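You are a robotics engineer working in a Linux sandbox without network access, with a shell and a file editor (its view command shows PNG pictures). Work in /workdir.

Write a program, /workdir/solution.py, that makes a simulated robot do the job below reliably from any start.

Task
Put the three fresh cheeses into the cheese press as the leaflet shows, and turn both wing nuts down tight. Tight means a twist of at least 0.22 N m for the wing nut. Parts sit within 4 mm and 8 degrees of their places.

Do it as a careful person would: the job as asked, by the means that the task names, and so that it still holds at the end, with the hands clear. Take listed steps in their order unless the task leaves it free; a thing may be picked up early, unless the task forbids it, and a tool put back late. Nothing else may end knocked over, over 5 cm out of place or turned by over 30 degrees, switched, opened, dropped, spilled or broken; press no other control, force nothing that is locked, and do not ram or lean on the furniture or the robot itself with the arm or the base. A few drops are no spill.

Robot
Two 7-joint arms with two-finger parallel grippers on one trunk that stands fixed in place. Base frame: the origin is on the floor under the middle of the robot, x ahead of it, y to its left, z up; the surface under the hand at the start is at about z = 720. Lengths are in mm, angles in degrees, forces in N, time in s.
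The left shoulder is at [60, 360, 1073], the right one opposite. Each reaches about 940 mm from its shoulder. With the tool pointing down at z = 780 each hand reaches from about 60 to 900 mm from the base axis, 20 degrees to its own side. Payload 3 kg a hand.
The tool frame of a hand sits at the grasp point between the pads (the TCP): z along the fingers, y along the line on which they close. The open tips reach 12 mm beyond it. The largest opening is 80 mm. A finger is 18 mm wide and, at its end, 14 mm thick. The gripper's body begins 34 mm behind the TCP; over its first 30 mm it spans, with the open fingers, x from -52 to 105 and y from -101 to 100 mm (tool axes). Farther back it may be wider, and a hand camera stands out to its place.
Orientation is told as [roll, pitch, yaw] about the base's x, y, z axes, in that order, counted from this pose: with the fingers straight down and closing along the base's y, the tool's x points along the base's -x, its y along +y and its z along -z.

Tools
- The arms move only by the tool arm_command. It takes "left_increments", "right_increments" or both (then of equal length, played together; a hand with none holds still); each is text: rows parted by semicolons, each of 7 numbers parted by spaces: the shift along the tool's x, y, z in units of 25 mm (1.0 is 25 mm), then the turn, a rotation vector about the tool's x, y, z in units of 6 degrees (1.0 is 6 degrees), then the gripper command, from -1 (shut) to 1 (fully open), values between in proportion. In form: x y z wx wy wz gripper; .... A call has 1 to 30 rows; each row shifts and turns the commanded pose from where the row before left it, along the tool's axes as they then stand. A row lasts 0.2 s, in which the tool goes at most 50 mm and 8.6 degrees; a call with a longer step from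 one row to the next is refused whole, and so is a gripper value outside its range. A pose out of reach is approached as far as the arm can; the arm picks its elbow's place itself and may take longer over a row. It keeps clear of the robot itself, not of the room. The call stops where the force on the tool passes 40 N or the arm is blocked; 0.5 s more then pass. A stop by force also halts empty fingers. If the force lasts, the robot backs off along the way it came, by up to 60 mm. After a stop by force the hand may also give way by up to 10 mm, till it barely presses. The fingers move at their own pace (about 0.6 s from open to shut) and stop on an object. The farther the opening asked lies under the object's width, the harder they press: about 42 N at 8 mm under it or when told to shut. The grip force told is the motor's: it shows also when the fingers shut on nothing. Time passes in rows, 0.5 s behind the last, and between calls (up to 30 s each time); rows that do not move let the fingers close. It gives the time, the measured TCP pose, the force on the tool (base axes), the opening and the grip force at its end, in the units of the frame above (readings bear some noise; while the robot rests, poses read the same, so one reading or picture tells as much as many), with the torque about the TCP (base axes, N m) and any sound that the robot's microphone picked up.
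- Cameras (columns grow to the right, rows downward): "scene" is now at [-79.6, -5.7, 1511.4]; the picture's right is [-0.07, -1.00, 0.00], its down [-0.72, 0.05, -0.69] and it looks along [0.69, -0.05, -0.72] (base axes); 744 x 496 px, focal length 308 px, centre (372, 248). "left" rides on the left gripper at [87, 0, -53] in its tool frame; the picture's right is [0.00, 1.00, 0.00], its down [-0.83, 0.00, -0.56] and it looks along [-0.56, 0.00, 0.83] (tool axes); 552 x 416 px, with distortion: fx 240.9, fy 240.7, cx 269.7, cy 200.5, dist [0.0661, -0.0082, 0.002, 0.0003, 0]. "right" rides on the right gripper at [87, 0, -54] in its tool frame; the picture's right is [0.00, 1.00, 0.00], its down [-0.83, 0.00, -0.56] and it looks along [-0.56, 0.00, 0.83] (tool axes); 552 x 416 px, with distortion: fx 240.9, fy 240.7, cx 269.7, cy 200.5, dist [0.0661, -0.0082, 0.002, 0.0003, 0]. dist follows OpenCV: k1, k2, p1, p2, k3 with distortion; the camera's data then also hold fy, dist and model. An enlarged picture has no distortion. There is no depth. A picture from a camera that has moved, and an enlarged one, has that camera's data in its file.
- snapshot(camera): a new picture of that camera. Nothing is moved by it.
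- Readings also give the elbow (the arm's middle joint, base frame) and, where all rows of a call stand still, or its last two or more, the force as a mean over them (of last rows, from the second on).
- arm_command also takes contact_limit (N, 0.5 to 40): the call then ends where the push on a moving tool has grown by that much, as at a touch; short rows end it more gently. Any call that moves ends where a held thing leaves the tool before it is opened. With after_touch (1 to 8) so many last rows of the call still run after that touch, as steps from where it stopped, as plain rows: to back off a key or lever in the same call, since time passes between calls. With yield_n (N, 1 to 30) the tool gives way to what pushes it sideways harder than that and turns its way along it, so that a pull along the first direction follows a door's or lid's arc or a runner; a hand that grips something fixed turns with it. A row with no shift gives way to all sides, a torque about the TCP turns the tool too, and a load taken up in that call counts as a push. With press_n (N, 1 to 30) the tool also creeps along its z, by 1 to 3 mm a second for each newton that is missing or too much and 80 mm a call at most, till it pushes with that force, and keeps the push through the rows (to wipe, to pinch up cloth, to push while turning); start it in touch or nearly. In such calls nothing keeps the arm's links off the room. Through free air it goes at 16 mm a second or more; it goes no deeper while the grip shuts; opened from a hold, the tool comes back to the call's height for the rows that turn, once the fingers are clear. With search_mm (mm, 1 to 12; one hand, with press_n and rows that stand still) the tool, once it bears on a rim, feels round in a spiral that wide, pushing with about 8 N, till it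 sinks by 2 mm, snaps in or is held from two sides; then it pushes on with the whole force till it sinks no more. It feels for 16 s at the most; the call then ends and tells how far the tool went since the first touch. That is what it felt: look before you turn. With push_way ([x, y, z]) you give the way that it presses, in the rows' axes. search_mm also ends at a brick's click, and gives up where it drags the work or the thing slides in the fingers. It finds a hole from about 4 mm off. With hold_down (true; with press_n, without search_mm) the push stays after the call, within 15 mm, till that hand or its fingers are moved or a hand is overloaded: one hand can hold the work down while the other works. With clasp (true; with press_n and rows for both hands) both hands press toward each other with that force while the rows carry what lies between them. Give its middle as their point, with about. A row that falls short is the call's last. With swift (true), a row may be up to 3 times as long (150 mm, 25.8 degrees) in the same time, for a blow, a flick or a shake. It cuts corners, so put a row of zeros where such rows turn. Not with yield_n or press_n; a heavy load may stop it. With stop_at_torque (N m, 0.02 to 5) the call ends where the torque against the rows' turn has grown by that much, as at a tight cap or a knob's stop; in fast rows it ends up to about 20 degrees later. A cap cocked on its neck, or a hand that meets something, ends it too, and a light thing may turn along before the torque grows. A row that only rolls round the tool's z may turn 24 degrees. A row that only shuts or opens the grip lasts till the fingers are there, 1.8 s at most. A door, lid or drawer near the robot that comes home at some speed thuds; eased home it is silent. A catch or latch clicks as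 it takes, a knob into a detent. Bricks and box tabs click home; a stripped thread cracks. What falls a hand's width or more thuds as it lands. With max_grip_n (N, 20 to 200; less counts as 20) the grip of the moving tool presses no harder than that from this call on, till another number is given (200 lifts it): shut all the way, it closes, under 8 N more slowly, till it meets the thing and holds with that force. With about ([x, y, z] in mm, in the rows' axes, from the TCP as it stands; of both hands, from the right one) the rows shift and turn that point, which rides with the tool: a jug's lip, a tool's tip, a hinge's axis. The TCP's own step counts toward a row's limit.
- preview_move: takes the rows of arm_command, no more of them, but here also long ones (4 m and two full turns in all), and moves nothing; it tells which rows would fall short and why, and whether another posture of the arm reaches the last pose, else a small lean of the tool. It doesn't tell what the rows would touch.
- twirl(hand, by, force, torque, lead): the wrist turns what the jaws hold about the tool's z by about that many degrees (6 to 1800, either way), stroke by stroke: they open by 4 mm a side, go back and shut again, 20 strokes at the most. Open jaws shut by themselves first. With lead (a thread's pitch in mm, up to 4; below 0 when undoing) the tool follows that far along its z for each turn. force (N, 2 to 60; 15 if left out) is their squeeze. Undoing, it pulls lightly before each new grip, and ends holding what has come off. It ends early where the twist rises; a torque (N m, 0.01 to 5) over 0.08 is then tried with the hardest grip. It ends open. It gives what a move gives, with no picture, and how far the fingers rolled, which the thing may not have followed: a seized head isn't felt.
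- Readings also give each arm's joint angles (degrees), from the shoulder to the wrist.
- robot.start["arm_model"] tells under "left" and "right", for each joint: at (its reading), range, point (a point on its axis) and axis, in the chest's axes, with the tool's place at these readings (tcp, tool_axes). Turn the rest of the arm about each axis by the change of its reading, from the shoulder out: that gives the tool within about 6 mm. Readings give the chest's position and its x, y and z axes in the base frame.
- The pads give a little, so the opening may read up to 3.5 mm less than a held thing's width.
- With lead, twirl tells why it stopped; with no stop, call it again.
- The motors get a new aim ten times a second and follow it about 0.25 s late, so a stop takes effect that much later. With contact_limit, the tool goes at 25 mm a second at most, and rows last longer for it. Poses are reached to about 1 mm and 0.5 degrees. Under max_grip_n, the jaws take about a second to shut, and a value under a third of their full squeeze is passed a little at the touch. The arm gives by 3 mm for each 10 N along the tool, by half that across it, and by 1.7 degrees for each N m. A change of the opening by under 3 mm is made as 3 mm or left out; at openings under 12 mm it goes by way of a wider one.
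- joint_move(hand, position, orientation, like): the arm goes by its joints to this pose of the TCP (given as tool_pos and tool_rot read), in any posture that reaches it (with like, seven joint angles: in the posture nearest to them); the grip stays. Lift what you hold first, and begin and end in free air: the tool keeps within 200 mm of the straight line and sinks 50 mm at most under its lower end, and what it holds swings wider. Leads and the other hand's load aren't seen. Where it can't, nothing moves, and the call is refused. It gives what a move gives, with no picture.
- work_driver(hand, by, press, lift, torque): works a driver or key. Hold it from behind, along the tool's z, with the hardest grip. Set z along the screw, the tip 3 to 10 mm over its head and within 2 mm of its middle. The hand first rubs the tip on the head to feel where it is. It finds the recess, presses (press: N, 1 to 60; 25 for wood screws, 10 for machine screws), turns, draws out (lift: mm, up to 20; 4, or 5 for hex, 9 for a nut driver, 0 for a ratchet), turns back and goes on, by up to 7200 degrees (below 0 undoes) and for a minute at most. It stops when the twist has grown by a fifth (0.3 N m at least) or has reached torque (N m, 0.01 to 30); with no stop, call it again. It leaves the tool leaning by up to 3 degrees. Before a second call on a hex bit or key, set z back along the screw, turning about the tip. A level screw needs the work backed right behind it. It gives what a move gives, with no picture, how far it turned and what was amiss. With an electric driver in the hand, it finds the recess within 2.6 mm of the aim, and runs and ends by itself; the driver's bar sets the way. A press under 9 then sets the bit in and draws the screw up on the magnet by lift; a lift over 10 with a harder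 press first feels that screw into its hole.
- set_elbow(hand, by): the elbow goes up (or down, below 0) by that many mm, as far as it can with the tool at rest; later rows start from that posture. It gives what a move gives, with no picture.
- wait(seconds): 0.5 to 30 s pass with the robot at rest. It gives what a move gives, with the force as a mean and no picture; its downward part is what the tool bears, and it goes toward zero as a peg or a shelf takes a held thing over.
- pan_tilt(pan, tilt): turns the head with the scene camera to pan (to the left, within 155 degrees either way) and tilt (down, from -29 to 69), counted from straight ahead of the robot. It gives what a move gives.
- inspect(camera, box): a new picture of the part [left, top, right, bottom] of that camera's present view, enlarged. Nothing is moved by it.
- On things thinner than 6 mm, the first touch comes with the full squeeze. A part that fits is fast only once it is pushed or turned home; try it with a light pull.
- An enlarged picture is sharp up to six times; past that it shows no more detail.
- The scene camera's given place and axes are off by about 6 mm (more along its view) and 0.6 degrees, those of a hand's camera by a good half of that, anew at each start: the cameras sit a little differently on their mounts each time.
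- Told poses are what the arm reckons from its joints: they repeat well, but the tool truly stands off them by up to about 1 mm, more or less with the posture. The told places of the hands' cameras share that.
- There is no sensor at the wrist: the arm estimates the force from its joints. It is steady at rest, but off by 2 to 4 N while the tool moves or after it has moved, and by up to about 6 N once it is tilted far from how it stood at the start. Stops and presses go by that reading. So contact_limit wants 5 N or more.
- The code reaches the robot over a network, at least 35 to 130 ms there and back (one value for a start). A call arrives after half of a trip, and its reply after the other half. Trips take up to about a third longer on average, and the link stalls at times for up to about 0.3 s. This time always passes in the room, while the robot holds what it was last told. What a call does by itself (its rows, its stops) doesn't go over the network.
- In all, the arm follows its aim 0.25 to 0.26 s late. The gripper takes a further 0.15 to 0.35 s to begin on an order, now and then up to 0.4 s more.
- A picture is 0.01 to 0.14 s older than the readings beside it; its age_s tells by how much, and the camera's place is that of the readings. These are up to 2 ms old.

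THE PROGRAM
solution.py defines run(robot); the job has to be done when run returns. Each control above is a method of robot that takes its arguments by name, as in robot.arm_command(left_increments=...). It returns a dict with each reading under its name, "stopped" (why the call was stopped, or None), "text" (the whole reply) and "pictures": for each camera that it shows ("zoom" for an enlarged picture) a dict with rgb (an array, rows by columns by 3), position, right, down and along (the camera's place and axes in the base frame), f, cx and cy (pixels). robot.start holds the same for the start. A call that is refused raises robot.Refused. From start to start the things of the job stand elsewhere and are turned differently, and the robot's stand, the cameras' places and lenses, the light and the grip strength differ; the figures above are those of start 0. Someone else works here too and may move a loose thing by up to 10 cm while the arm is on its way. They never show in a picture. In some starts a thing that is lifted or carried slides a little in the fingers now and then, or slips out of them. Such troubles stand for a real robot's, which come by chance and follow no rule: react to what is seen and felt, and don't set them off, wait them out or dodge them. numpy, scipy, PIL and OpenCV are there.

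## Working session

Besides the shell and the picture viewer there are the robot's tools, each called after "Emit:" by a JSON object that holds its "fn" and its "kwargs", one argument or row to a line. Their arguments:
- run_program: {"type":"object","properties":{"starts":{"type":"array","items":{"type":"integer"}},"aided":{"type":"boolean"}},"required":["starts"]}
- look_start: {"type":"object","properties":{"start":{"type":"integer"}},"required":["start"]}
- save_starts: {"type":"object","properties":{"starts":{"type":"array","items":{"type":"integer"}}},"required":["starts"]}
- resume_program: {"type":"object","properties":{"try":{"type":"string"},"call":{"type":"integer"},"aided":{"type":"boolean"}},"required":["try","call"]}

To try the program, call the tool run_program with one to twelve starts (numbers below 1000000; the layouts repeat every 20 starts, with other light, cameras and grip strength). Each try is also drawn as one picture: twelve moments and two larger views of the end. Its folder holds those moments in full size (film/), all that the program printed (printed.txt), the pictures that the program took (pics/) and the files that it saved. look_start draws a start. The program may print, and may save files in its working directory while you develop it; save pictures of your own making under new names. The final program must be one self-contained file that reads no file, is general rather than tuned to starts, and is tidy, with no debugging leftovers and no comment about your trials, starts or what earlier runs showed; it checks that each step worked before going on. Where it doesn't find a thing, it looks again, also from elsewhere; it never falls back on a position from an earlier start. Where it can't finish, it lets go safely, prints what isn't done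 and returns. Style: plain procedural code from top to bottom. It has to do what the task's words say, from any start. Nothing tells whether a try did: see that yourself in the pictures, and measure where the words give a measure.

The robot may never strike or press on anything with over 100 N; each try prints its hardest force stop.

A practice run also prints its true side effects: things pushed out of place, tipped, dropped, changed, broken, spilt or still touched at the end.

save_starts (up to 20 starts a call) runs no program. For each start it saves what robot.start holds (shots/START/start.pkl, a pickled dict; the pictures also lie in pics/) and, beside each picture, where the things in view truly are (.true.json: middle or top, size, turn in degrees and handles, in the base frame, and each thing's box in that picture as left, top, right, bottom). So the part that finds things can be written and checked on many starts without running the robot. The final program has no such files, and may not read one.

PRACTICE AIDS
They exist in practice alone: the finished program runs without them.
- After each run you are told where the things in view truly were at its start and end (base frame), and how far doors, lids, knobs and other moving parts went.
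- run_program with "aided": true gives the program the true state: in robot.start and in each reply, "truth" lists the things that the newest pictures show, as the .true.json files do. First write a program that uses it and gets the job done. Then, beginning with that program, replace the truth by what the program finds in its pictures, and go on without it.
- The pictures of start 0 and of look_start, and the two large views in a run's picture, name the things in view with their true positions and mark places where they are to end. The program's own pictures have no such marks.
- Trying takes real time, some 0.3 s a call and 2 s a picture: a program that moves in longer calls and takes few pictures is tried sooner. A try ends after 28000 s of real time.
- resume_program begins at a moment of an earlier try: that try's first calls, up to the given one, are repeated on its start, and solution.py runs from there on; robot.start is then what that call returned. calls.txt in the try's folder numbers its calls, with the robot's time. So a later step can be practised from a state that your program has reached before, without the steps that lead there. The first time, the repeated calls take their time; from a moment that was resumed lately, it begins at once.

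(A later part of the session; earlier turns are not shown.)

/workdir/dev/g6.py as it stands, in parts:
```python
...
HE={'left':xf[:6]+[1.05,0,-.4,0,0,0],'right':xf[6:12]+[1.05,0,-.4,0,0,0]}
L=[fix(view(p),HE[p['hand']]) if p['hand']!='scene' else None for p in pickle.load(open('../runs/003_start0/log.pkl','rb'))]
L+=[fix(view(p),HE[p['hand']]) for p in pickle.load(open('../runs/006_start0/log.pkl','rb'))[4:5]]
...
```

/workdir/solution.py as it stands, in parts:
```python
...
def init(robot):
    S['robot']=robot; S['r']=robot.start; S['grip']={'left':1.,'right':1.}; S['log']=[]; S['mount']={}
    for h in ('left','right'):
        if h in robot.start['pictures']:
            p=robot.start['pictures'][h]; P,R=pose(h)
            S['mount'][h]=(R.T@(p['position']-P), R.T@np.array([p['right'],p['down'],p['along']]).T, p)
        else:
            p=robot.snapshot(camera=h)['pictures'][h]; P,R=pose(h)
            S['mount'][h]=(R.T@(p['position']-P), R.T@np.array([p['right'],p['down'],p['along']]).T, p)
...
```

```bash
mkdir -p /workdir/src && cd /workdir/src && cat > p1_geometry.py <<'E'
"""Fills the cheese press as its leaflet shows and turns both wing nuts down tight.

Poses are 4 x 4 matrices in the base frame; lengths are in mm and angles in degrees.
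Every thing is found by fitting the edges of its shape to the cameras' pictures.
"""
from functools import lru_cache
from itertools import product
from types import SimpleNamespace

import cv2
import numpy as np
from numpy.linalg import inv, norm
from scipy.spatial.transform import Rotation

X, Y, Z = np.eye(3)
DOWN = np.diag([-1.0, 1.0, -1.0, 1.0])
HANDS = ("left", "right")
SIDE = {"left": 1, "right": -1}
OTHER = {"left": "right", "right": "left"}

world = SimpleNamespace()


class Trouble(Exception):
    """A step did not work out."""


# ---------------------------------------------------------------- poses

def unit(vector):
    return vector / np.maximum(norm(vector, axis=-1, keepdims=True), 1e-9)


def shift(offset):
    pose = np.eye(4)
    pose[:3, 3] = offset
    return pose


def turn(vector):
    """The rotation about a vector by as many degrees as it is long."""
    pose = np.eye(4)
    pose[:3, :3] = cv2.Rodrigues(np.radians(vector))[0]
    return pose


def turn_about(point, vector):
    return shift(point) @ turn(vector) @ shift(-point)


def turn_of(pose):
    return Rotation.from_matrix(pose[:3, :3]).as_rotvec(degrees=True)


def turn_between(start, end):
    """The shortest rotation vector that takes one direction to another."""
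    axis = np.cross(start, end)
    return unit(axis) * np.degrees(np.arctan2(norm(axis), start @ end))


def apply(pose, points):
    return np.asarray(points, float) @ pose[:3, :3].T + pose[:3, 3]


def heading(vector):
    return np.degrees(np.arctan2(vector[1], vector[0]))


def bearing(degrees):
    return turn(degrees * Z)[:3, 0]


def wrap(degrees, period=360):
    return (degrees + period / 2) % period - period / 2


def lean(pose):
    """How far the pose's z axis is off the upright."""
    return norm(turn_between(Z, pose[:3, 2]))


E
cat > p2_shapes.py <<'E'
# ---------------------------------------------------------------- shapes
# A shape's origin is the middle of its foot. Its edges are rows of a point and a direction,
# as seen from an eye; its gap tells how far points lie outside it.

RECESSES = (-78.0, 0.0, 78.0)
RODS = (-128.0, 128.0)
BED_TOP, RECESS_FLOOR, ROD_TOP = 30.5, 25.0, 144.0
MOULD_FLOOR = 6.0
HEIGHT = {"mould": 62.0, "cheese": 40.0, "follower": 42.0, "beam": 18.0, "nut": 22.0,
          "bed": BED_TOP, "board": 10.0, "leaflet": 265.0}
RADIUS = {"mould": 43.0, "cheese": 33.0, "follower": 34.0, "beam": 150.0, "nut": 24.0,
          "bed": 185.0, "board": 440.0, "leaflet": 270.0}
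WING = np.array([(8.6, 2.7), (17, 5), (21, 14), (19, 22), (12.2, 22), (7.2, 11)])
WING_HALF = 1.8
FINGER_EDGES = np.array([
    [8.95, 9.45, 9.5, 9.16, 9.45, -5.55], [8.74, 14.51, 8.88, 9.15, 14.43, -6.0],
    [8.71, 8.03, -6.19, -9.17, 8.05, -6.17], [9.44, 7.86, -6.24, 10.22, 17.63, -22.44],
    [-8.92, 7.95, -6.03, -9.52, 16.2, -21.02], [9.19, 15.61, -6.04, 10.58, 24.0, -20.81],
    [8.54, 2.01, 9.62, 8.68, 12.5, 9.78], [8.74, 1.0, -5.55, 8.73, 7.0, -5.57],
    [-9.01, 2.01, -5.49, -9.07, 7.0, -5.6]]).reshape(-1, 2, 3)
FINGER_BOXES = np.array([[-6, 0, 9, 6, 14, 12], [-9, 0, -6, 9, 14, 9], [-10, 4, -14, 10, 20, -6],
                         [-11, 10, -34, 11, 27, -14]], float).reshape(-1, 2, 3)
BODY_BOXES = np.array([[-19, -101, -110, 19, 101, -34], [-52, -17, -81, -19, 17, -44],
                       [75, -15, -83, 109, 15, -50], [19, -8, -100, 80, 8, -68],
                       [-42, -42, -260, 42, 42, -110]], float).reshape(-1, 2, 3)


def ring(radius, z, y=0.0, spacing=3.5):
    angle = np.linspace(0, 2 * np.pi, max(12, int(2 * np.pi * radius / spacing)), endpoint=False)
    cos, sin, zero = np.cos(angle), np.sin(angle), 0 * angle
    return np.c_[radius * cos, y + radius * sin, z + zero, -sin, cos, zero]


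def line(start, end, spacing=3.5):
    start, along = np.array(start, float), np.subtract(end, start)
    count = max(2, int(norm(along) / spacing))
    share = (np.arange(count)[:, None] + 0.8) / (count + 0.6)
    return np.c_[start + share * along, np.tile(unit(along), (count, 1))]


def flanks(eye, radius, low, high, y=0.0, spacing=3.5):
    """The two outlines of an upright cylinder."""
    sight = eye[:2] - (0, y)
    half = np.arccos(min(1.0, radius / max(norm(sight), 1e-6)))
    feet = [(radius * np.cos(a), y + radius * np.sin(a))
            for a in np.arctan2(sight[1], sight[0]) + np.array([half, -half])]
    return np.vstack([line((*foot, low), (*foot, high), spacing) for foot in feet])


def outline(corners, spacing):
    return np.vstack([line(a, b, spacing) for a, b in zip(corners, np.roll(corners, -1, axis=0))])


def block_edges(half_x, half_y, height):
    corners = np.array([(1, 1, 0), (-1, 1, 0), (-1, -1, 0), (1, -1, 0)]) * (half_x, half_y, 0)
    edges = [outline(corners + z * Z, 4) for z in (0, height)]
    return np.vstack(edges + [line(corner, corner + height * Z) for corner in corners])


@lru_cache(maxsize=None)
def fixed_edges(kind):
    if kind == "mould":
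        edges = [ring(30, 62), ring(26.6, 62), ring(30, 3)]
    elif kind == "cheese":
        edges = [ring(22.5, 40), ring(25.5, 36), ring(25.5, 4), ring(22.5, 0)]
    elif kind == "follower":
        edges = [ring(26, 10), ring(26, 3), ring(12, 10), ring(12, 41, spacing=2), ring(11, 42)]
    elif kind == "beam":
        edges = [block_edges(16, 148, 18)] + [ring(4.9, 18, y, 1.3) for y in RODS]
    elif kind == "bed":
        edges = [block_edges(48, 148, BED_TOP)] + [ring(31, BED_TOP, y) for y in RECESSES]
    elif kind == "nut":
        edges = [ring(radius, z, spacing=2) for radius in (9, 4.3) for z in (0, 11)]
        edges += [outline([(side * x, face * WING_HALF, z) for x, z in WING], 2)
                  for side in (1, -1) for face in (1, -1)]
    elif kind == "board":
        edges = [outline([(112, 425, 10), (-112, 425, 10), (-112, -425, 10), (112, -425, 10)], 8)]
    else:
        edges = [outline([(-96, 210, 0), (-96, -210, 0), (0, -210, 265), (0, 210, 265)], 8)]
    return np.vstack(edges)


def shape_edges(kind, eye):
    edges = [fixed_edges(kind)]
    if kind == "mould":
        edges += [flanks(eye, 30, 3, 62)]
    elif kind == "cheese":
        edges += [flanks(eye, 25.5, 4, 36)]
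    elif kind == "follower":
        edges += [flanks(eye, 12, 10, 41, spacing=2.5), flanks(eye, 26, 3, 10)]
    elif kind == "nut":
        edges += [flanks(eye, 9, 0, 11, spacing=1.5)]
    elif kind == "bed":
        edges += [flanks(eye, 4, BED_TOP + 10, ROD_TOP - 2, y) for y in RODS]
    return np.vstack(edges)


def box_gap(points, low, high):
    x, y, z = (np.maximum(low[i] - points[..., i], points[..., i] - high[i]) for i in range(3))
    outside = np.sqrt(np.maximum(x, 0) ** 2 + np.maximum(y, 0) ** 2 + np.maximum(z, 0) ** 2)
    return outside + np.minimum(np.maximum(np.maximum(x, y), z), 0)


def round_gap(points, heights, radii, y=0.0):
    z = points[..., 2]
    out = np.hypot(points[..., 0], points[..., 1] - y) - np.interp(z, heights, radii)
    up = np.maximum(heights[0] - z, z - heights[-1])
    return np.hypot(np.maximum(out, 0), np.maximum(up, 0)) + np.minimum(np.maximum(out, up), 0)


def shape_gap(kind, points):
    if kind == "mould":
        return np.maximum(round_gap(points, (0, 3, 62), (28, 30, 30)),
                          -round_gap(points, (MOULD_FLOOR, 99), (26.6, 26.6)))
    if kind == "cheese":
        return round_gap(points, (0, 4, 36, 40), (22.5, 25.5, 25.5, 22.5))
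    if kind == "follower":
        return np.minimum(round_gap(points, (0, 3, 10), (24, 26, 26)),
                          round_gap(points, (5, 41, 42), (12, 12, 11)))
    if kind == "board":
        return box_gap(points, (-112, -425, -20), (112, 425, 10))
    half = np.abs(points * (1, 1, 0)) + points * Z
    if kind == "beam":
        return np.maximum(box_gap(half, (-16, -148, 0), (16, 148, 18)),
                          -round_gap(half, (-9, 27), (4.9, 4.9), RODS[1]))
    if kind == "bed":
        gap = box_gap(half, (-48, -148, 0), (48, 148, BED_TOP))
        for y in RECESSES[1:]:
            gap = np.maximum(gap, -round_gap(half, (RECESS_FLOOR, 60), (31, 31), y))
        return np.minimum(gap, round_gap(half, (0, ROD_TOP), (4, 4), RODS[1]))
    if kind == "nut":
        sides = unit(np.roll(WING, -1, axis=0) - WING) @ [[0, -1], [1, 0]]
        wing = (half[..., ::2] @ sides.T - (sides * WING).sum(1)).max(-1)
        hub = np.maximum(round_gap(half, (0, 11), (9, 9)), -round_gap(half, (-9, 20), (4.3, 4.3)))
        return np.minimum(hub, np.maximum(wing, half[..., 1] - WING_HALF))
    slope = (half[..., 0] - 96) * 0.94 + half[..., 2] * 0.3405
    return np.maximum(slope, box_gap(half, (-96, -210, 0), (96, 210, 265)))


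def finger_boxes(width):
    boxes = FINGER_BOXES + (0, width / 2, 0)
    return np.concatenate([boxes, np.sort(boxes * (1, -1, 1), axis=1)])


def finger_edges(width):
    return np.vstack([line(*(ends + width / 2 * Y) * (1, side, 1), 1.5)
                      for ends in FINGER_EDGES for side in (1, -1)])


def box_skin(boxes, spacing):
    """Points that cover the faces of boxes."""
    skins = []
    for low, high in boxes:
        ticks = [np.linspace(a, b, int(np.ceil((b - a) / spacing)) + 1) for a, b in zip(low, high)]
        grid = np.stack(np.meshgrid(*ticks), axis=-1).reshape(-1, 3)
        skins.append(grid[(np.isclose(grid, low) | np.isclose(grid, high)).any(1)])
    return np.vstack(skins)


@lru_cache(maxsize=None)
def hand_skin(width):
    """Points on the fingers, and points on the rest of the hand."""
    return (box_skin(finger_boxes(width), 7),
            np.vstack([box_skin(BODY_BOXES[:-1], 10), box_skin(BODY_BOXES[-1:], 25)]))


def make_thing(kind, pose):
    return SimpleNamespace(kind=kind, pose=pose, placed=False, hand=None, grasp=None)


def middle(kind, pose):
    return apply(pose, HEIGHT[kind] / 2 * Z)


def gap_to(thing, points):
    return shape_gap(thing.kind, apply(inv(thing.pose), points))


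def things_of(kind, placed=None):
    return [thing for thing in world.things if thing.kind == kind and placed in (None, thing.placed)]


def forget(thing):
    world.things = [other for other in world.things if other is not thing]


E
cat > p3_motion.py <<'E'
# ---------------------------------------------------------------- arms

SHOULDER = {hand: np.array([60.0, 360.0 * SIDE[hand], 1073.0]) for hand in HANDS}
LONGEST_STRETCH = 712.0
WRIST_MIDDLE, WRIST_TRAVEL = 45.0, 164.0


def command(name, **arguments):
    """Calls the robot and keeps its newest readings."""
    try:
        reply = getattr(world.robot, name)(**arguments)
    except world.robot.Refused as refusal:
        raise Trouble(f"the robot refused {name}: {refusal}")
    if "left_tool_pos" in reply:
        world.reading = reply
        for thing in world.things:
            if thing.hand:
                thing.pose = tool(thing.hand) @ thing.grasp
    return reply


def tool(hand):
    pose = shift(world.reading[hand + "_tool_pos"])
    pose[:3, :3] = Rotation.from_euler("xyz", world.reading[hand + "_tool_rot"], degrees=True).as_matrix()
    return pose @ DOWN


def opening(hand):
    return world.reading[hand + "_gripper_width"]


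def load_of(hand):
    return next((thing for thing in world.things if thing.hand == hand), None)


def attitude(hand, pose):
    """The tool's swing from straight down, its yaw, and the wrist's roll from the middle of its travel."""
    swing = turn_between(-Z, pose[:3, 2])
    easy = heading(pose[:3, 3] - SHOULDER[hand]) - SIDE[hand] * WRIST_MIDDLE
    roll = wrap(heading(-(turn(-swing) @ pose)[:3, 0]) - easy)
    return swing, easy + roll, roll


def wrist(hand, pose):
    """Where the wrist's middle lies for a pose of the tool."""
    back = apply(pose, -207 * Z)
    inward = apply(turn(turn_between(-Z, pose[:3, 2])), unit((SHOULDER[hand] - back) * (1, 1, 0)))
    return back + 88 * inward


def stretch(hand, pose):
    return norm(wrist(hand, pose) - SHOULDER[hand])


def glide(hand, start, end, step=40.0, angle=8.0):
    """Poses along a straight line, eased at both ends, that keep the wrist within its travel."""
    (swing, yaw, _), (last_swing, last_yaw, _) = attitude(hand, start), attitude(hand, end)
    way = end[:3, 3] - start[:3, 3]
    count = int(np.ceil(max(norm(way) / step, (norm(last_swing - swing) + abs(last_yaw - yaw)) / angle)))
    weights = np.r_[0.5, np.ones(count - 1), 0.5] if count > 2 else np.ones(max(count, 1))
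    return [shift(start[:3, 3] + share * way) @ turn(swing + share * (last_swing - swing))
            @ turn((yaw + share * (last_yaw - yaw)) * Z) @ DOWN
            for share in np.cumsum(weights) / weights.sum()]


def rows_along(hand, poses):
    grip = world.jaws[hand] / 40 - 1
    steps = [inv(a) @ b for a, b in zip(poses, poses[1:])]
    rows = [(*step[:3, 3] / 25, *turn_of(step) / 6, grip) for step in steps]
    return {hand + "_increments": ";".join(" ".join(f"{value:.4f}" for value in row) for row in rows)}


def follow(hand, path, **options):
    """Plays a list of poses; returns why the arm stopped early, or None."""
    poses = [tool(hand)] + path
    for first in range(0, len(path), 30):
        stopped = command("arm_command", **rows_along(hand, poses[first:first + 31]), **options)["stopped"]
        if stopped:
            return stopped
    return None


def move(hand, goal, step=40.0, **options):
    return follow(hand, glide(hand, tool(hand), goal, step), **options)


def settle(hand, goal, within=0.35):
    """Steps up to a pose until the arm reads as standing on it."""
    for _ in range(4):
        error = inv(tool(hand)) @ goal
        if norm(error[:3, 3]) < within and norm(turn_of(error)) < 0.6 * within:
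            break
        move(hand, goal, 10)


def in_reach(hand, goals):
    """Asks the robot whether the arm can pass through these poses."""
    poses = [tool(hand)]
    for goal in goals:
        poses += glide(hand, poses[-1], goal, 400, 50)
    poses = poses if len(poses) <= 31 else poses[:1] + poses[:0:-2][::-1]
    try:
        return "fall short" not in command("preview_move", **rows_along(hand, poses))["text"]
    except Trouble:
        return False


def set_jaws(hand, width, force=200):
    world.jaws[hand] = width
    command("arm_command", **rows_along(hand, [np.eye(4)] * 4), max_grip_n=force)


# ---------------------------------------------------------------- room for the hand

def gaps_around(points, ignore=()):
    """The least gap from some points to the table and to each thing near them."""
    gaps = [points[:, 2].min() - world.table]
    for thing in world.things:
        if thing.hand is None and not any(thing is other for other in ignore):
            near = norm(points - middle(thing.kind, thing.pose), axis=1) < RADIUS[thing.kind] + 40
            near &= points[:, 2] < world.table + {"board": 50, "leaflet": 305}.get(thing.kind, 200)
            if near.any():
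                gaps.append(gap_to(thing, points[near]).min())
    return np.array(gaps)


def pose_cost(hand, pose, width, ignore=(), finger_room=1.0):
    """How awkward a pose is for a hand: infinite where it is out of reach or would touch something."""
    swing, _, roll = attitude(hand, pose)
    spare_reach, spare_roll = LONGEST_STRETCH - stretch(hand, pose), WRIST_TRAVEL - 12 - abs(roll)
    if spare_reach < 0 or spare_roll < 0 or wrist(hand, pose)[2] < world.table + 90:
        return np.inf
    fingers, body = (apply(pose, skin) for skin in hand_skin(round(width)))
    finger_gaps, body_gaps = gaps_around(fingers, ignore), gaps_around(body)
    if finger_gaps.min() < finger_room or body_gaps.min() < 4:
        return np.inf
    low = body[body[:, 2] < world.table + 220]
    beyond = np.max(np.abs(apply(inv(world.middle), low)[:, :2] - (-100, 0)) - (230, 560), initial=0)
    return (np.exp(-finger_gaps / 3).sum() + 4 * np.exp(-body_gaps / 7).sum() + beyond / 40
            + np.exp(-spare_reach / 12) + np.exp(-spare_roll / 20) + abs(roll) / 600 + (norm(swing) / 50) ** 2)


def free_room(hand, pose, ignore=()):
    """The least gap between the hand, with what it holds, and the things around."""
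    points = list(hand_skin(round(opening(hand))))
    load = load_of(hand)
    if load:
        points.append(apply(load.grasp, fixed_edges(load.kind)[:, :3]))
    return gaps_around(apply(pose, np.vstack(points)), ignore).min()


def route(hand, goal):
    """The corners of the lowest way to a pose that passes over everything."""
    start = tool(hand)
    wanted = min(14, free_room(hand, start) - 1, free_room(hand, goal) - 1)
    lowest = max(start[2, 3], goal[2, 3])
    if norm((goal - start)[:2, 3]) > 30:
        lowest = max(lowest, world.table + (125 if load_of(hand) else 105))
    for height in np.arange(lowest, max(lowest + 1, world.table + 320), 15):
        corners = [shift((height - pose[2, 3]) * Z) @ pose for pose in (start, goal)]
        if all(free_room(hand, pose) >= wanted for pose in glide(hand, *corners, 20, 10)):
            break
    return corners + [goal]


def travel(hand, goal):
    """Brings the hand through free air to a pose."""
    for _ in range(2):
        path = [tool(hand)]
        for corner in route(hand, goal):
            if not np.allclose(corner, path[-1], atol=1e-3):
                path += glide(hand, path[-1], corner, 30 if load_of(hand) else 40)
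        stopped = follow(hand, path[1:])
        error = inv(tool(hand)) @ goal
        if norm(error[:3, 3]) < 5 and norm(turn_of(error)) < 3:
            return
        if stopped:
            move(hand, shift(30 * Z) @ tool(hand))
    raise Trouble(f"the {hand} hand does not get to its place")


def park(hand):
    goal = shift((430, 500 * SIDE[hand], 1020)) @ DOWN
    if norm((goal - tool(hand))[:3, 3]) > 10:
        travel(hand, goal)


E
cat > p4_vision.py <<'E'
# ---------------------------------------------------------------- pictures

def told_pose(picture):
    pose = shift(picture["position"])
    pose[:3, :3] = Rotation.from_matrix(np.array([picture[axis] for axis in ("right", "down", "along")]).T).as_matrix()
    return pose


def make_view(picture, pose):
    light = np.sqrt(picture["rgb"].astype(np.float32) + 2)
    light *= 10 / np.median(light)
    smooth = cv2.GaussianBlur(light, (0, 0), 1.2)
    slopes = [cv2.Sobel(smooth, cv2.CV_32F, *axis, scale=1 / 8) for axis in ((1, 0), (0, 1))]
    return SimpleNamespace(pose=pose, eye=pose[:3, 3], f=picture["f"], rgb=picture["rgb"], light=light, slopes=slopes,
                           centre=np.array([picture["cx"], picture["cy"]]) - 0.5,
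                           size=np.array(light.shape[1::-1]), hands=[], maps={})


def picture_of(camera, point, radius):
    """An enlarged picture of what lies within a radius of a point."""
    lens = world.lens[camera]
    carrier = tool(camera) if camera in HANDS else np.eye(4)
    local = apply(inv(carrier @ world.mount[camera]), point)
    slope = local[:2] / max(local[2], 1)
    square, (k1, k2) = slope @ slope, lens.get("dist", (0, 0))[:2]
    pixel = np.array([lens["cx"], lens["cy"]]) + lens["f"] * slope * (1 + k1 * square + k2 * square ** 2)
    size = np.array(lens["rgb"].shape[1::-1])
    half = size * np.clip(lens["f"] * radius * np.sqrt(1 + square) / max(local[2], 1) / size[1], 1 / 14, 0.5)
    pixel = np.clip(pixel, half, size - half)
    box = [int(round(value)) for value in (*pixel - half, *pixel + half)]
    picture = command("inspect", camera=camera, box=box)["pictures"]["zoom"]
    view = make_view(picture, told_pose(picture) @ world.correction[camera])
    view.hands = [(inv(tool(hand)), opening(hand)) for hand in HANDS]
    return view


def project(view, points):
    local = (points - view.eye) @ view.pose[:3, :3]
    return local[..., :2] / np.maximum(local[..., 2:], 1) * view.f + view.centre


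def on_level(view, pixel, height):
    """The point at a height that shows at a pixel."""
    sight = view.pose[:3, :3] @ np.append((pixel - view.centre) / view.f, 1)
    return view.eye + sight * (height - view.eye[2]) / sight[2]


def in_picture(view, pixels, margin=3):
    return ((pixels > margin) & (pixels < view.size - margin)).all(-1)


def sample(image, pixels):
    pixels = pixels.astype(np.float32)
    return cv2.remap(image, pixels[..., 0], pixels[..., 1], cv2.INTER_LINEAR, borderMode=cv2.BORDER_REPLICATE)


def facing_edges(kind, pose, view):
    """The edges of a shape that the shape itself does not hide, in its own frame."""
    eye = apply(inv(pose), view.eye)
    edges = shape_edges(kind, eye)
    steps = np.r_[0.4, 0.8, 1.5:12:1.5, 12:(30 if kind == "nut" else 70):2.5]
    rays = edges[:, None, :3] + unit(eye - edges[:, None, :3]) * steps[:, None]
    return edges[shape_gap(kind, rays).min(1) > -0.1]


def unhidden(points, view, ignore=()):
    """Which points neither a known thing nor a hand hides."""
    rays = points[:, None] + unit(view.eye - points[:, None]) * np.r_[1:30:2, 30:110:4, 110:200:8][:, None]
    short = norm(rays - points[:, None], axis=-1) < norm(view.eye - points, axis=-1)[:, None] - 35
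    hidden = np.zeros(rays.shape[:2], bool)
    for thing in world.things:
        if thing.kind != "board" and not any(thing is other for other in ignore):
            near = norm(rays - middle(thing.kind, thing.pose), axis=-1) < RADIUS[thing.kind] + 2
            hidden[near] |= gap_to(thing, rays[near]) < 0.6
    for frame, width in view.hands:
        local = apply(frame, rays)
        near = short & (box_gap(local, (-55, -105, -260), (112, 105, 14)) < 0)
        if near.any():
            boxes = (*finger_boxes(width), *BODY_BOXES)
            hidden[near] |= np.min([box_gap(local[near], *box) for box in boxes], axis=0) < 1
    return ~hidden.any(1)


def seen_edges(kind, pose, view, ignore=()):
    edges = facing_edges(kind, pose, view)
    edges = edges[in_picture(view, project(view, apply(pose, edges[:, :3])))]
    return edges[unhidden(apply(pose, edges[:, :3]), view, ignore)]


def edge_offsets(view, pixels, normals, span):
    """How many pixels along its normal the best edge lies from each pixel, and how clear it is."""
    steps = np.arange(-span - 1, span + 2.0)
    spots = pixels[:, None] + normals[:, None] * steps[:, None]
    dx, dy = (sample(slope, spots) for slope in view.slopes)
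    nx, ny = normals[:, None, None, 0], normals[:, None, None, 1]
    power = np.sqrt(np.maximum(((dx * nx + dy * ny) ** 2 - 2 * (dx * ny - dy * nx) ** 2).sum(-1), 0))
    peaks = (power[:, 1:-1] >= power[:, :-2]) & (power[:, 1:-1] > power[:, 2:])
    merit = peaks * np.sqrt(power[:, 1:-1]) * np.exp(-1.5 * (steps[1:-1] / span) ** 2)
    best = merit.argmax(1) + 1
    before, top, after = (power[np.arange(len(best)), best + i] for i in (-1, 0, 1))
    offsets = steps[best] + np.clip(0.5 * (before - after) / np.minimum(before - 2 * top + after, -1e-6), -0.5, 0.5)
    return offsets, (merit.max(1) > 0) * (top > 0.05) * top / (top + 0.1)


def edge_errors(view, pose, edges, span):
    """For each edge point: its miss in mm, how that changes as the point moves, and its weight."""
    points = apply(pose, edges[:, :3])
    pixels = project(view, points)
    along = unit(project(view, points + 0.1 * edges[:, 3:] @ pose[:3, :3].T) - pixels)
    normals = along @ [[0, 1], [-1, 0]]
    rates = np.stack([((project(view, points + 0.1 * axis) - pixels) * normals).sum(1) * 10 for axis in (X, Y, Z)], 1)
    scale = np.maximum(norm(rates, axis=1), 1e-6)
    offsets, weights = edge_offsets(view, pixels, normals, max(2, int(round(span * np.median(scale)))))
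    return points, offsets / scale, rates / scale[:, None], weights


def fit_edges(edges_for, pose, pivot, views, spread, spans):
    """Moves a pose until its edges lie on those of the pictures.

    spread tells how far the pose may be off: three shifts, then three turns about the pivot.
    Returns the pose and the share of its edges that the pictures bear out.
    """
    start, change, stiffness = pose, np.zeros(6), np.diag(0.1 / np.square(spread))
    for index, span in enumerate(spans):
        if index % 3 == 0:
            edges = [edges_for(pose, view) for view in views]
        parts = [edge_errors(view, pose, seen, span) for view, seen in zip(views, edges) if len(seen) > 5]
        if not parts:
            return start, 0.0
        points, misses, rates, weights = (np.concatenate(part) for part in zip(*parts))
        rates = np.c_[rates, np.radians(np.cross(points - pivot - change[:3], rates))]
        step = np.zeros(6)
        for _ in range(6):
            trust = weights ** 2 / (1 + ((misses - rates @ step) / (span / 4)) ** 2)
            step = np.linalg.solve(rates.T @ (rates * trust[:, None]) + stiffness,
                                   rates.T @ (trust * misses) - stiffness @ change)
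        pose = shift(step[:3]) @ turn_about(pivot + change[:3], step[3:]) @ pose
        change += step
    agreed = np.minimum(1.6 * weights, 1) * np.exp(-((misses - rates @ step) / (0.6 * spans[-1])) ** 2)
    return pose, agreed.sum() / (len(agreed) + 10)


def refine(kind, pose, views, spread=(4, 4, 4, 10, 10, 10), ignore=(), spans=(3, 2.5, 2, 1.5, 1.2, 1, 0.8, 0.8)):
    return fit_edges(lambda at, view: seen_edges(kind, at, view, ignore), pose, middle(kind, pose), views, spread, spans)


def edge_maps(view, shrink):
    """Where a shrunk picture has edges, in each of twelve directions."""
    if shrink not in view.maps:
        small = cv2.resize(view.light, None, fx=1 / shrink, fy=1 / shrink, interpolation=cv2.INTER_AREA)
        small = cv2.GaussianBlur(small, (0, 0), 0.8)
        dx, dy = (cv2.Sobel(small, cv2.CV_32F, *axis, scale=1 / 8) for axis in ((1, 0), (0, 1)))
        xx, xy, yy = (cv2.GaussianBlur((a * b).sum(-1), (0, 0), 1.0) for a, b in ((dx, dx), (dx, dy), (dy, dy)))
        maps = []
        for angle in np.arange(12) * np.pi / 12:
            across = (xx + yy) / 2 - (xx - yy) / 2 * np.cos(2 * angle) - xy * np.sin(2 * angle)
            power = np.sqrt(np.maximum(across - 5 * (xx + yy - across), 0))
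            power = (power / (power + 0.15)).astype(np.float32)
            power = cv2.dilate(power, np.ones((3, 3), np.uint8)) / 2 + power / 2
            maps.append(power - 0.7 * cv2.GaussianBlur(power, (0, 0), 6))
        view.maps[shrink] = np.array(maps)
    return view.maps[shrink]


def slide(kind, poses, view, reach, grain=1.0):
    """Slides the edges of each pose over the picture; returns (match, pose) with the best first."""
    centre = middle(kind, poses[0])
    scale = view.f / max(apply(inv(view.pose), centre)[2], 1)
    shrink = max(1.0, round(2 * scale * grain) / 2)
    square = centre + reach * np.array([X + Y, X - Y, Y - X, -X - Y])
    half = np.ceil(np.ptp(project(view, square), axis=0) / 2 / shrink).astype(int).clip(1, 150)
    maps = np.pad(edge_maps(view, shrink), ((0, 0), (2 * half[1],) * 2, (2 * half[0],) * 2))
    windows = np.lib.stride_tricks.sliding_window_view(maps, 2 * half[::-1] + 1, axis=(1, 2))
    matches = []
    for pose in poses:
        edges = facing_edges(kind, pose, view)
        edges = edges[::len(edges) // 90 + 1]
        pixels = project(view, apply(pose, edges[:, :3]))
        along = project(view, apply(pose, edges[:, :3] + 0.1 * edges[:, 3:])) - pixels
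        bins = np.round(np.arctan2(along[:, 1], along[:, 0]) * 12 / np.pi).astype(int) % 12
        spots = np.round((pixels + 0.5) / shrink - 0.5).astype(int) + half
        inside = ((spots >= 0) & (spots < windows.shape[2:0:-1])).all(1)
        total = windows[bins[inside], spots[inside, 1], spots[inside, 0]].sum(0)
        best = np.array(np.unravel_index(total.argmax(), total.shape))[::-1] - half
        centre = middle(kind, pose)
        found = on_level(view, project(view, centre) + best * shrink, centre[2])
        matches.append((total.max() / (len(edges) + 10), shift(found - centre) @ pose))
    return sorted(matches, key=lambda match: -match[0])


def calibrate(hand):
    """Finds how the hand's camera truly sits, from the edges of the fingers."""
    views = []
    for width, spots in ((80, ((50, 34), (-50, 34))), (45, ((0, 48),)), (10, ((0, 30),))):
        set_jaws(hand, width)
        for y, radius in spots:
            view = picture_of(hand, apply(tool(hand), (0, y, -8)), radius)
            view.pose = world.mount[hand]
            view.eye, view.edges = view.pose[:3, 3], finger_edges(opening(hand))
            views.append(view)

    def edges_for(pose, view):
        return view.edges[in_picture(view, project(view, apply(pose, view.edges[:, :3])))]

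    fits = [fit_edges(edges_for, shift(start), views[0].eye, views, (4, 4, 4, 0.25, 0.25, 0.25),
                      (3, 3, 2, 1.5, 1, 0.7, 0.5, 0.5, 0.4))
            for start in (0 * X, *(3 * np.array(corner) for corner in product((1, -1), repeat=3)))]
    pose, score = max(fits, key=lambda fit: fit[1])
    world.correction[hand] = inv(world.mount[hand]) @ inv(pose) @ world.mount[hand]
    return score


def look(hand, point, radius, distance, direction=Z):
    """Brings the hand's camera to look at a point from about a direction, and takes the picture."""
    sight = apply(turn(-22 * Y), Z)
    inward = unit((SHOULDER[hand] - point) * (1, 1, 0))
    _, yaw_now, _ = attitude(hand, tool(hand))
    options = []
    for pull, farther in product((0, 0.25, 0.5, 0.9), (0, 50)):
        way = unit(unit(direction) + pull * inward)
        for yaw in range(0, 360, 20):
            pose = turn(yaw * Z) @ DOWN
            pose = turn(turn_between(apply(pose, sight), -way)) @ pose
            pose = shift(point + (distance + farther) * way) @ pose @ shift(-world.mount[hand][:3, 3])
            swing, yaw, _ = attitude(hand, pose)
            options.append((3 * pull + farther / 50 + abs(yaw - yaw_now) / 300, pose, norm(swing)))
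    ranked = []
    for cost, pose, swing in sorted(options, key=lambda option: option[0] + (option[2] / 50) ** 2):
        if len(ranked) < 12:
            cost += pose_cost(hand, pose, opening(hand), finger_room=20)
            ranked += [(cost, pose)] * bool(np.isfinite(cost))
    for _, pose in sorted(ranked, key=lambda option: option[0]):
        if in_reach(hand, route(hand, pose)):
            travel(hand, pose)
            return picture_of(hand, point, radius)
    raise Trouble(f"the {hand} hand finds no place to look from")


def begin(robot):
    world.robot, world.reading, world.things = robot, robot.start, []
    world.jaws = {hand: 80.0 for hand in HANDS}
    world.table = 720.0
    world.middle = shift((770, 0, world.table))
    world.lens, world.mount, world.correction = {}, {}, {}
    for camera in (*HANDS, "scene"):
        world.lens[camera] = command("snapshot", camera=camera)["pictures"][camera]
        carrier = tool(camera) if camera in HANDS else np.eye(4)
        world.mount[camera] = inv(carrier) @ told_pose(world.lens[camera])
        world.correction[camera] = np.eye(4)


E
cat > dbg.py <<'E'


# ================= development aids
import pickle, time, os
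np.set_printoptions(precision=2, suppress=True, linewidth=200)
LOG = []
_T0 = time.process_time()
def note(*a):
    with open('notes.txt', 'a') as f:
        print('%6.1f' % getattr(world, 'reading', {}).get('t', 0), *a, file=f)
def fmt(T):
    return '%s ax %s yaw %.1f' % (T[:3, 3].round(1), T[:3, 2].round(3), heading(T[:3, 0]))
def show(h, tag=''):
    r = world.reading
    note(tag, h, r[h+'_tool_pos'], r[h+'_tool_rot'], 'F', r[h+'_wrist_force'], 'M', r[h+'_moment'], 'w', r[h+'_gripper_width'], r[h+'_finger_force'], 'q', np.round(r[h+'_joint angles']))
_command = command
NCALL = [0]
def command(name, **a):
    r = _command(name, **a)
    NCALL[0] += 1
    if r.get('stopped'): note('  STOP', name, r['stopped'][:110])
    if 'truth' in r and r.get('pictures'): world.truth = r['truth']
    return r
_make_view = make_view
def make_view(picture, pose):
    v = _make_view(picture, pose); v.raw = {k: picture[k] for k in ('f', 'cx', 'cy')}; return v
_picture_of = picture_of
def picture_of(camera, point, radius):
    v = _picture_of(camera, point, radius)
    v.index = len(LOG)
    LOG.append(dict(v.raw, png=cv2.imencode('.png', v.rgb)[1], pose=v.pose, hands=v.hands, camera=camera, point=np.array(point), radius=radius,
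                    truth=getattr(world, 'truth', None), t=world.reading['t'], things=[(t.kind, t.pose.copy(), t.placed, t.hand) for t in world.things], mount=world.mount[camera]))
    return v
def dump():
    pickle.dump(LOG, open('log.pkl', 'wb'))
    note('cpu', round(time.process_time() - _T0), 'calls', NCALL[0], 'pics', len(LOG))
def true_of(name):
    return [t for t in getattr(world, 'truth', []) if name in t['name']]
E
cat > e_data.py <<'E'
def run(robot):
    begin(robot)
    try:
        for h in HANDS: park(h)
        for h in HANDS:
            s=calibrate(h); c=world.correction[h]; note('cal',h,round(s,2),c[:3,3],turn_of(c))
        picture_of('scene',np.array([720,0,760.]),330)
        picture_of('scene',np.array([950,-150,850.]),330)
        tr=robot.start['truth']
        b=np.array([t for t in tr if 'bed' in t['name']][0]['centre'],float); b[2]=730
        picture_of('scene',b+[-50,0,30],170)
        for h in HANDS:
            s=SIDE[h]
            picture_of('scene',b+[-45,350*s,20],170)
        for h in HANDS:
            s=SIDE[h]
            for x,y in ((-150,250),(-150,460),(50,460),(50,250)):
                look(h,b+[x,y*s,15],135,320)
            look(h,b+[-55,60*s,30],130,300,np.array([-.3,.2*s,1]))
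            look(h,b+[0,80*s,70],95,260,np.array([-.7,.5*s,1]))
            park(h)
    finally:
        dump()
E
cat > /workdir/mk.sh <<'E'
#!/bin/bash
# mk.sh [extra files]: builds solution.py from the parts plus the given extras
cd /workdir/src; cat p[0-9]*.py "$@" > ../solution.py; python3 -c "import ast;ast.parse(open('/workdir/solution.py').read())"
E
chmod +x /workdir/mk.sh; /workdir/mk.sh dbg.py e_data.py
```

```text
(no output)
```

Emit:
{"fn": "run_program", "kwargs": {
  "starts": [0],
  "aided": true
}}

```text
start 0: the program ran to its end; ended at 59 s after 62 calls; force stops 0; side effects: none; picture: runs/007_start0/film.png
truly, at the start (base frame, mm): press bed middle [801.0, -42.0, 802.0], turned 88.0 degrees; cheese mould middle [678.0, 165.0, 761.0], turned -90.0 degrees; fresh cheese middle [718.0, -280.0, 752.0], turned -79.0 degrees; wooden follower middle [753.0, 192.0, 751.0], turned -100.0 degrees; cheese mould middle [678.0, 255.0, 761.0], turned -90.0 degrees; fresh cheese middle [817.0, -484.0, 746.0], turned 15.0 degrees; wooden follower middle [831.0, 253.0, 751.0], turned -169.0 degrees; cheese mould middle [612.0, 408.0, 756.0], turned 75.0 degrees; fresh cheese middle [791.0, -363.0, 750.0], turned -157.0 degrees; wooden follower middle [757.0, 399.0, 747.0], turned 70.0 degrees; press beam middle [663.0, -45.0, 751.0], turned -90.0 degrees; wing nut middle [615.0, -334.0, 729.0], turned -179.0 degrees; wing nut middle [674.0, -477.0, 731.0], turned -177.0 degrees; draining board middle [735.0, -45.0, 731.0], turned -90.0 degrees; cheese press leaflet middle [991.0, -237.0, 853.0], turned -86.0 degrees
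truly, at the end (base frame, mm): press bed middle [801.0, -42.0, 802.0], turned 88.0 degrees; cheese mould middle [678.0, 165.0, 761.0], turned -90.0 degrees; fresh cheese middle [718.0, -280.0, 752.0], turned -79.0 degrees; wooden follower middle [753.0, 192.0, 751.0], turned -100.0 degrees; cheese mould middle [678.0, 255.0, 761.0], turned -90.0 degrees; fresh cheese middle [817.0, -484.0, 746.0], turned 15.0 degrees; wooden follower middle [831.0, 253.0, 751.0], turned -169.0 degrees; cheese mould middle [612.0, 408.0, 756.0], turned 75.0 degrees; fresh cheese middle [791.0, -363.0, 750.0], turned -157.0 degrees; wooden follower middle [757.0, 399.0, 747.0], turned 70.0 degrees; press beam middle [663.0, -45.0, 751.0], turned -90.0 degrees; wing nut middle [615.0, -334.0, 729.0], turned -179.0 degrees; wing nut middle [674.0, -477.0, 731.0], turned -177.0 degrees; wrapped cheese middle [595.0, -720.0, 740.0], turned -94.0 degrees; pasta box middle [690.0, -740.0, 750.0], turned -87.0 degrees
```

```bash
cd /workdir; cat > dev/lib.py <<'E'
import glob,pickle,sys
for _f in sorted(glob.glob('/workdir/src/p[0-9]*.py')): exec(compile(open(_f).read(),_f,'exec'))
np.set_printoptions(precision=2,suppress=True,linewidth=200)
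world.things=[]; world.table=720.; world.middle=shift((770,0,720))
def rundir(r):
    return sorted(glob.glob(f'/workdir/runs/{r}*'))[0]
def load(r): return pickle.load(open(rundir(r)+'/log.pkl','rb'))
def rgb(p): return cv2.imdecode(p['png'],1)
def toview(p):
    v=make_view(dict(p,rgb=rgb(p)),p['pose']); v.hands=p['hands']; return v
def gain(im): return np.clip(im*(240/np.percentile(im,99.5)),0,255).astype(np.uint8)
def draw(im,v,kind,pose,col=(255,0,255),ignore=()):
    e=facing_edges(kind,pose,v)
    for q in project(v,apply(pose,e[:,:3])):
        if np.abs(q).max()<2000: cv2.circle(im,tuple(int(z) for z in np.round(q*16)),18,col,-1,cv2.LINE_AA,4)
def mont(ims,cols,out='/workdir/a.png',size=(400,300),labels=None):
    o=[cv2.resize(im,size,interpolation=cv2.INTER_AREA) for im in ims]
    for im,l in zip(o,labels or []): cv2.putText(im,str(l),(4,16),0,.5,(255,255,0),1,cv2.LINE_AA)
    while len(o)%cols: o.append(np.zeros_like(o[0]))
    cv2.imwrite(out,np.vstack([np.hstack(o[i:i+cols]) for i in range(0,len(o),cols)])[:,:,::-1])
def fmt(T): return '%s ax %s yaw %.1f' % (T[:3, 3].round(1), T[:3, 2].round(3), heading(T[:3, 0]))
E
cat > dev/see.py <<'E'
# see.py run "indices" cols [width] [overlay]
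from lib import *
L=load(sys.argv[1]); n=len(L); idx=list(eval(sys.argv[2])); w=int(sys.argv[4]) if len(sys.argv)>4 else 400
ims=[]
for i in idx:
    im=gain(rgb(L[i]))
    if len(sys.argv)>5:
        v=toview(L[i])
        for k,pose,pl,h in L[min(i+1,n-1)]['things'] if sys.argv[5]=='n' else L[i]['things']: draw(im,v,k,pose)
    ims.append(im)
mont(ims,int(sys.argv[3]),size=(w,w*3//4),labels=['%d %s %.0f'%(i,L[i]['camera'][0],L[i]['t']) for i in idx])
E
cat runs/007_start0/notes.txt; cd dev; python3 see.py 007 "range(8,n)" 4
```

```text
  10.6 cal left 0.9 [-0.56  1.65  4.86] [ 0.15 -0.24  0.16]
  15.6 cal right 0.86 [ 2.52 -0.35 -0.73] [0.13 0.04 0.07]
  58.9 cpu 2 calls 62 pics 25
```

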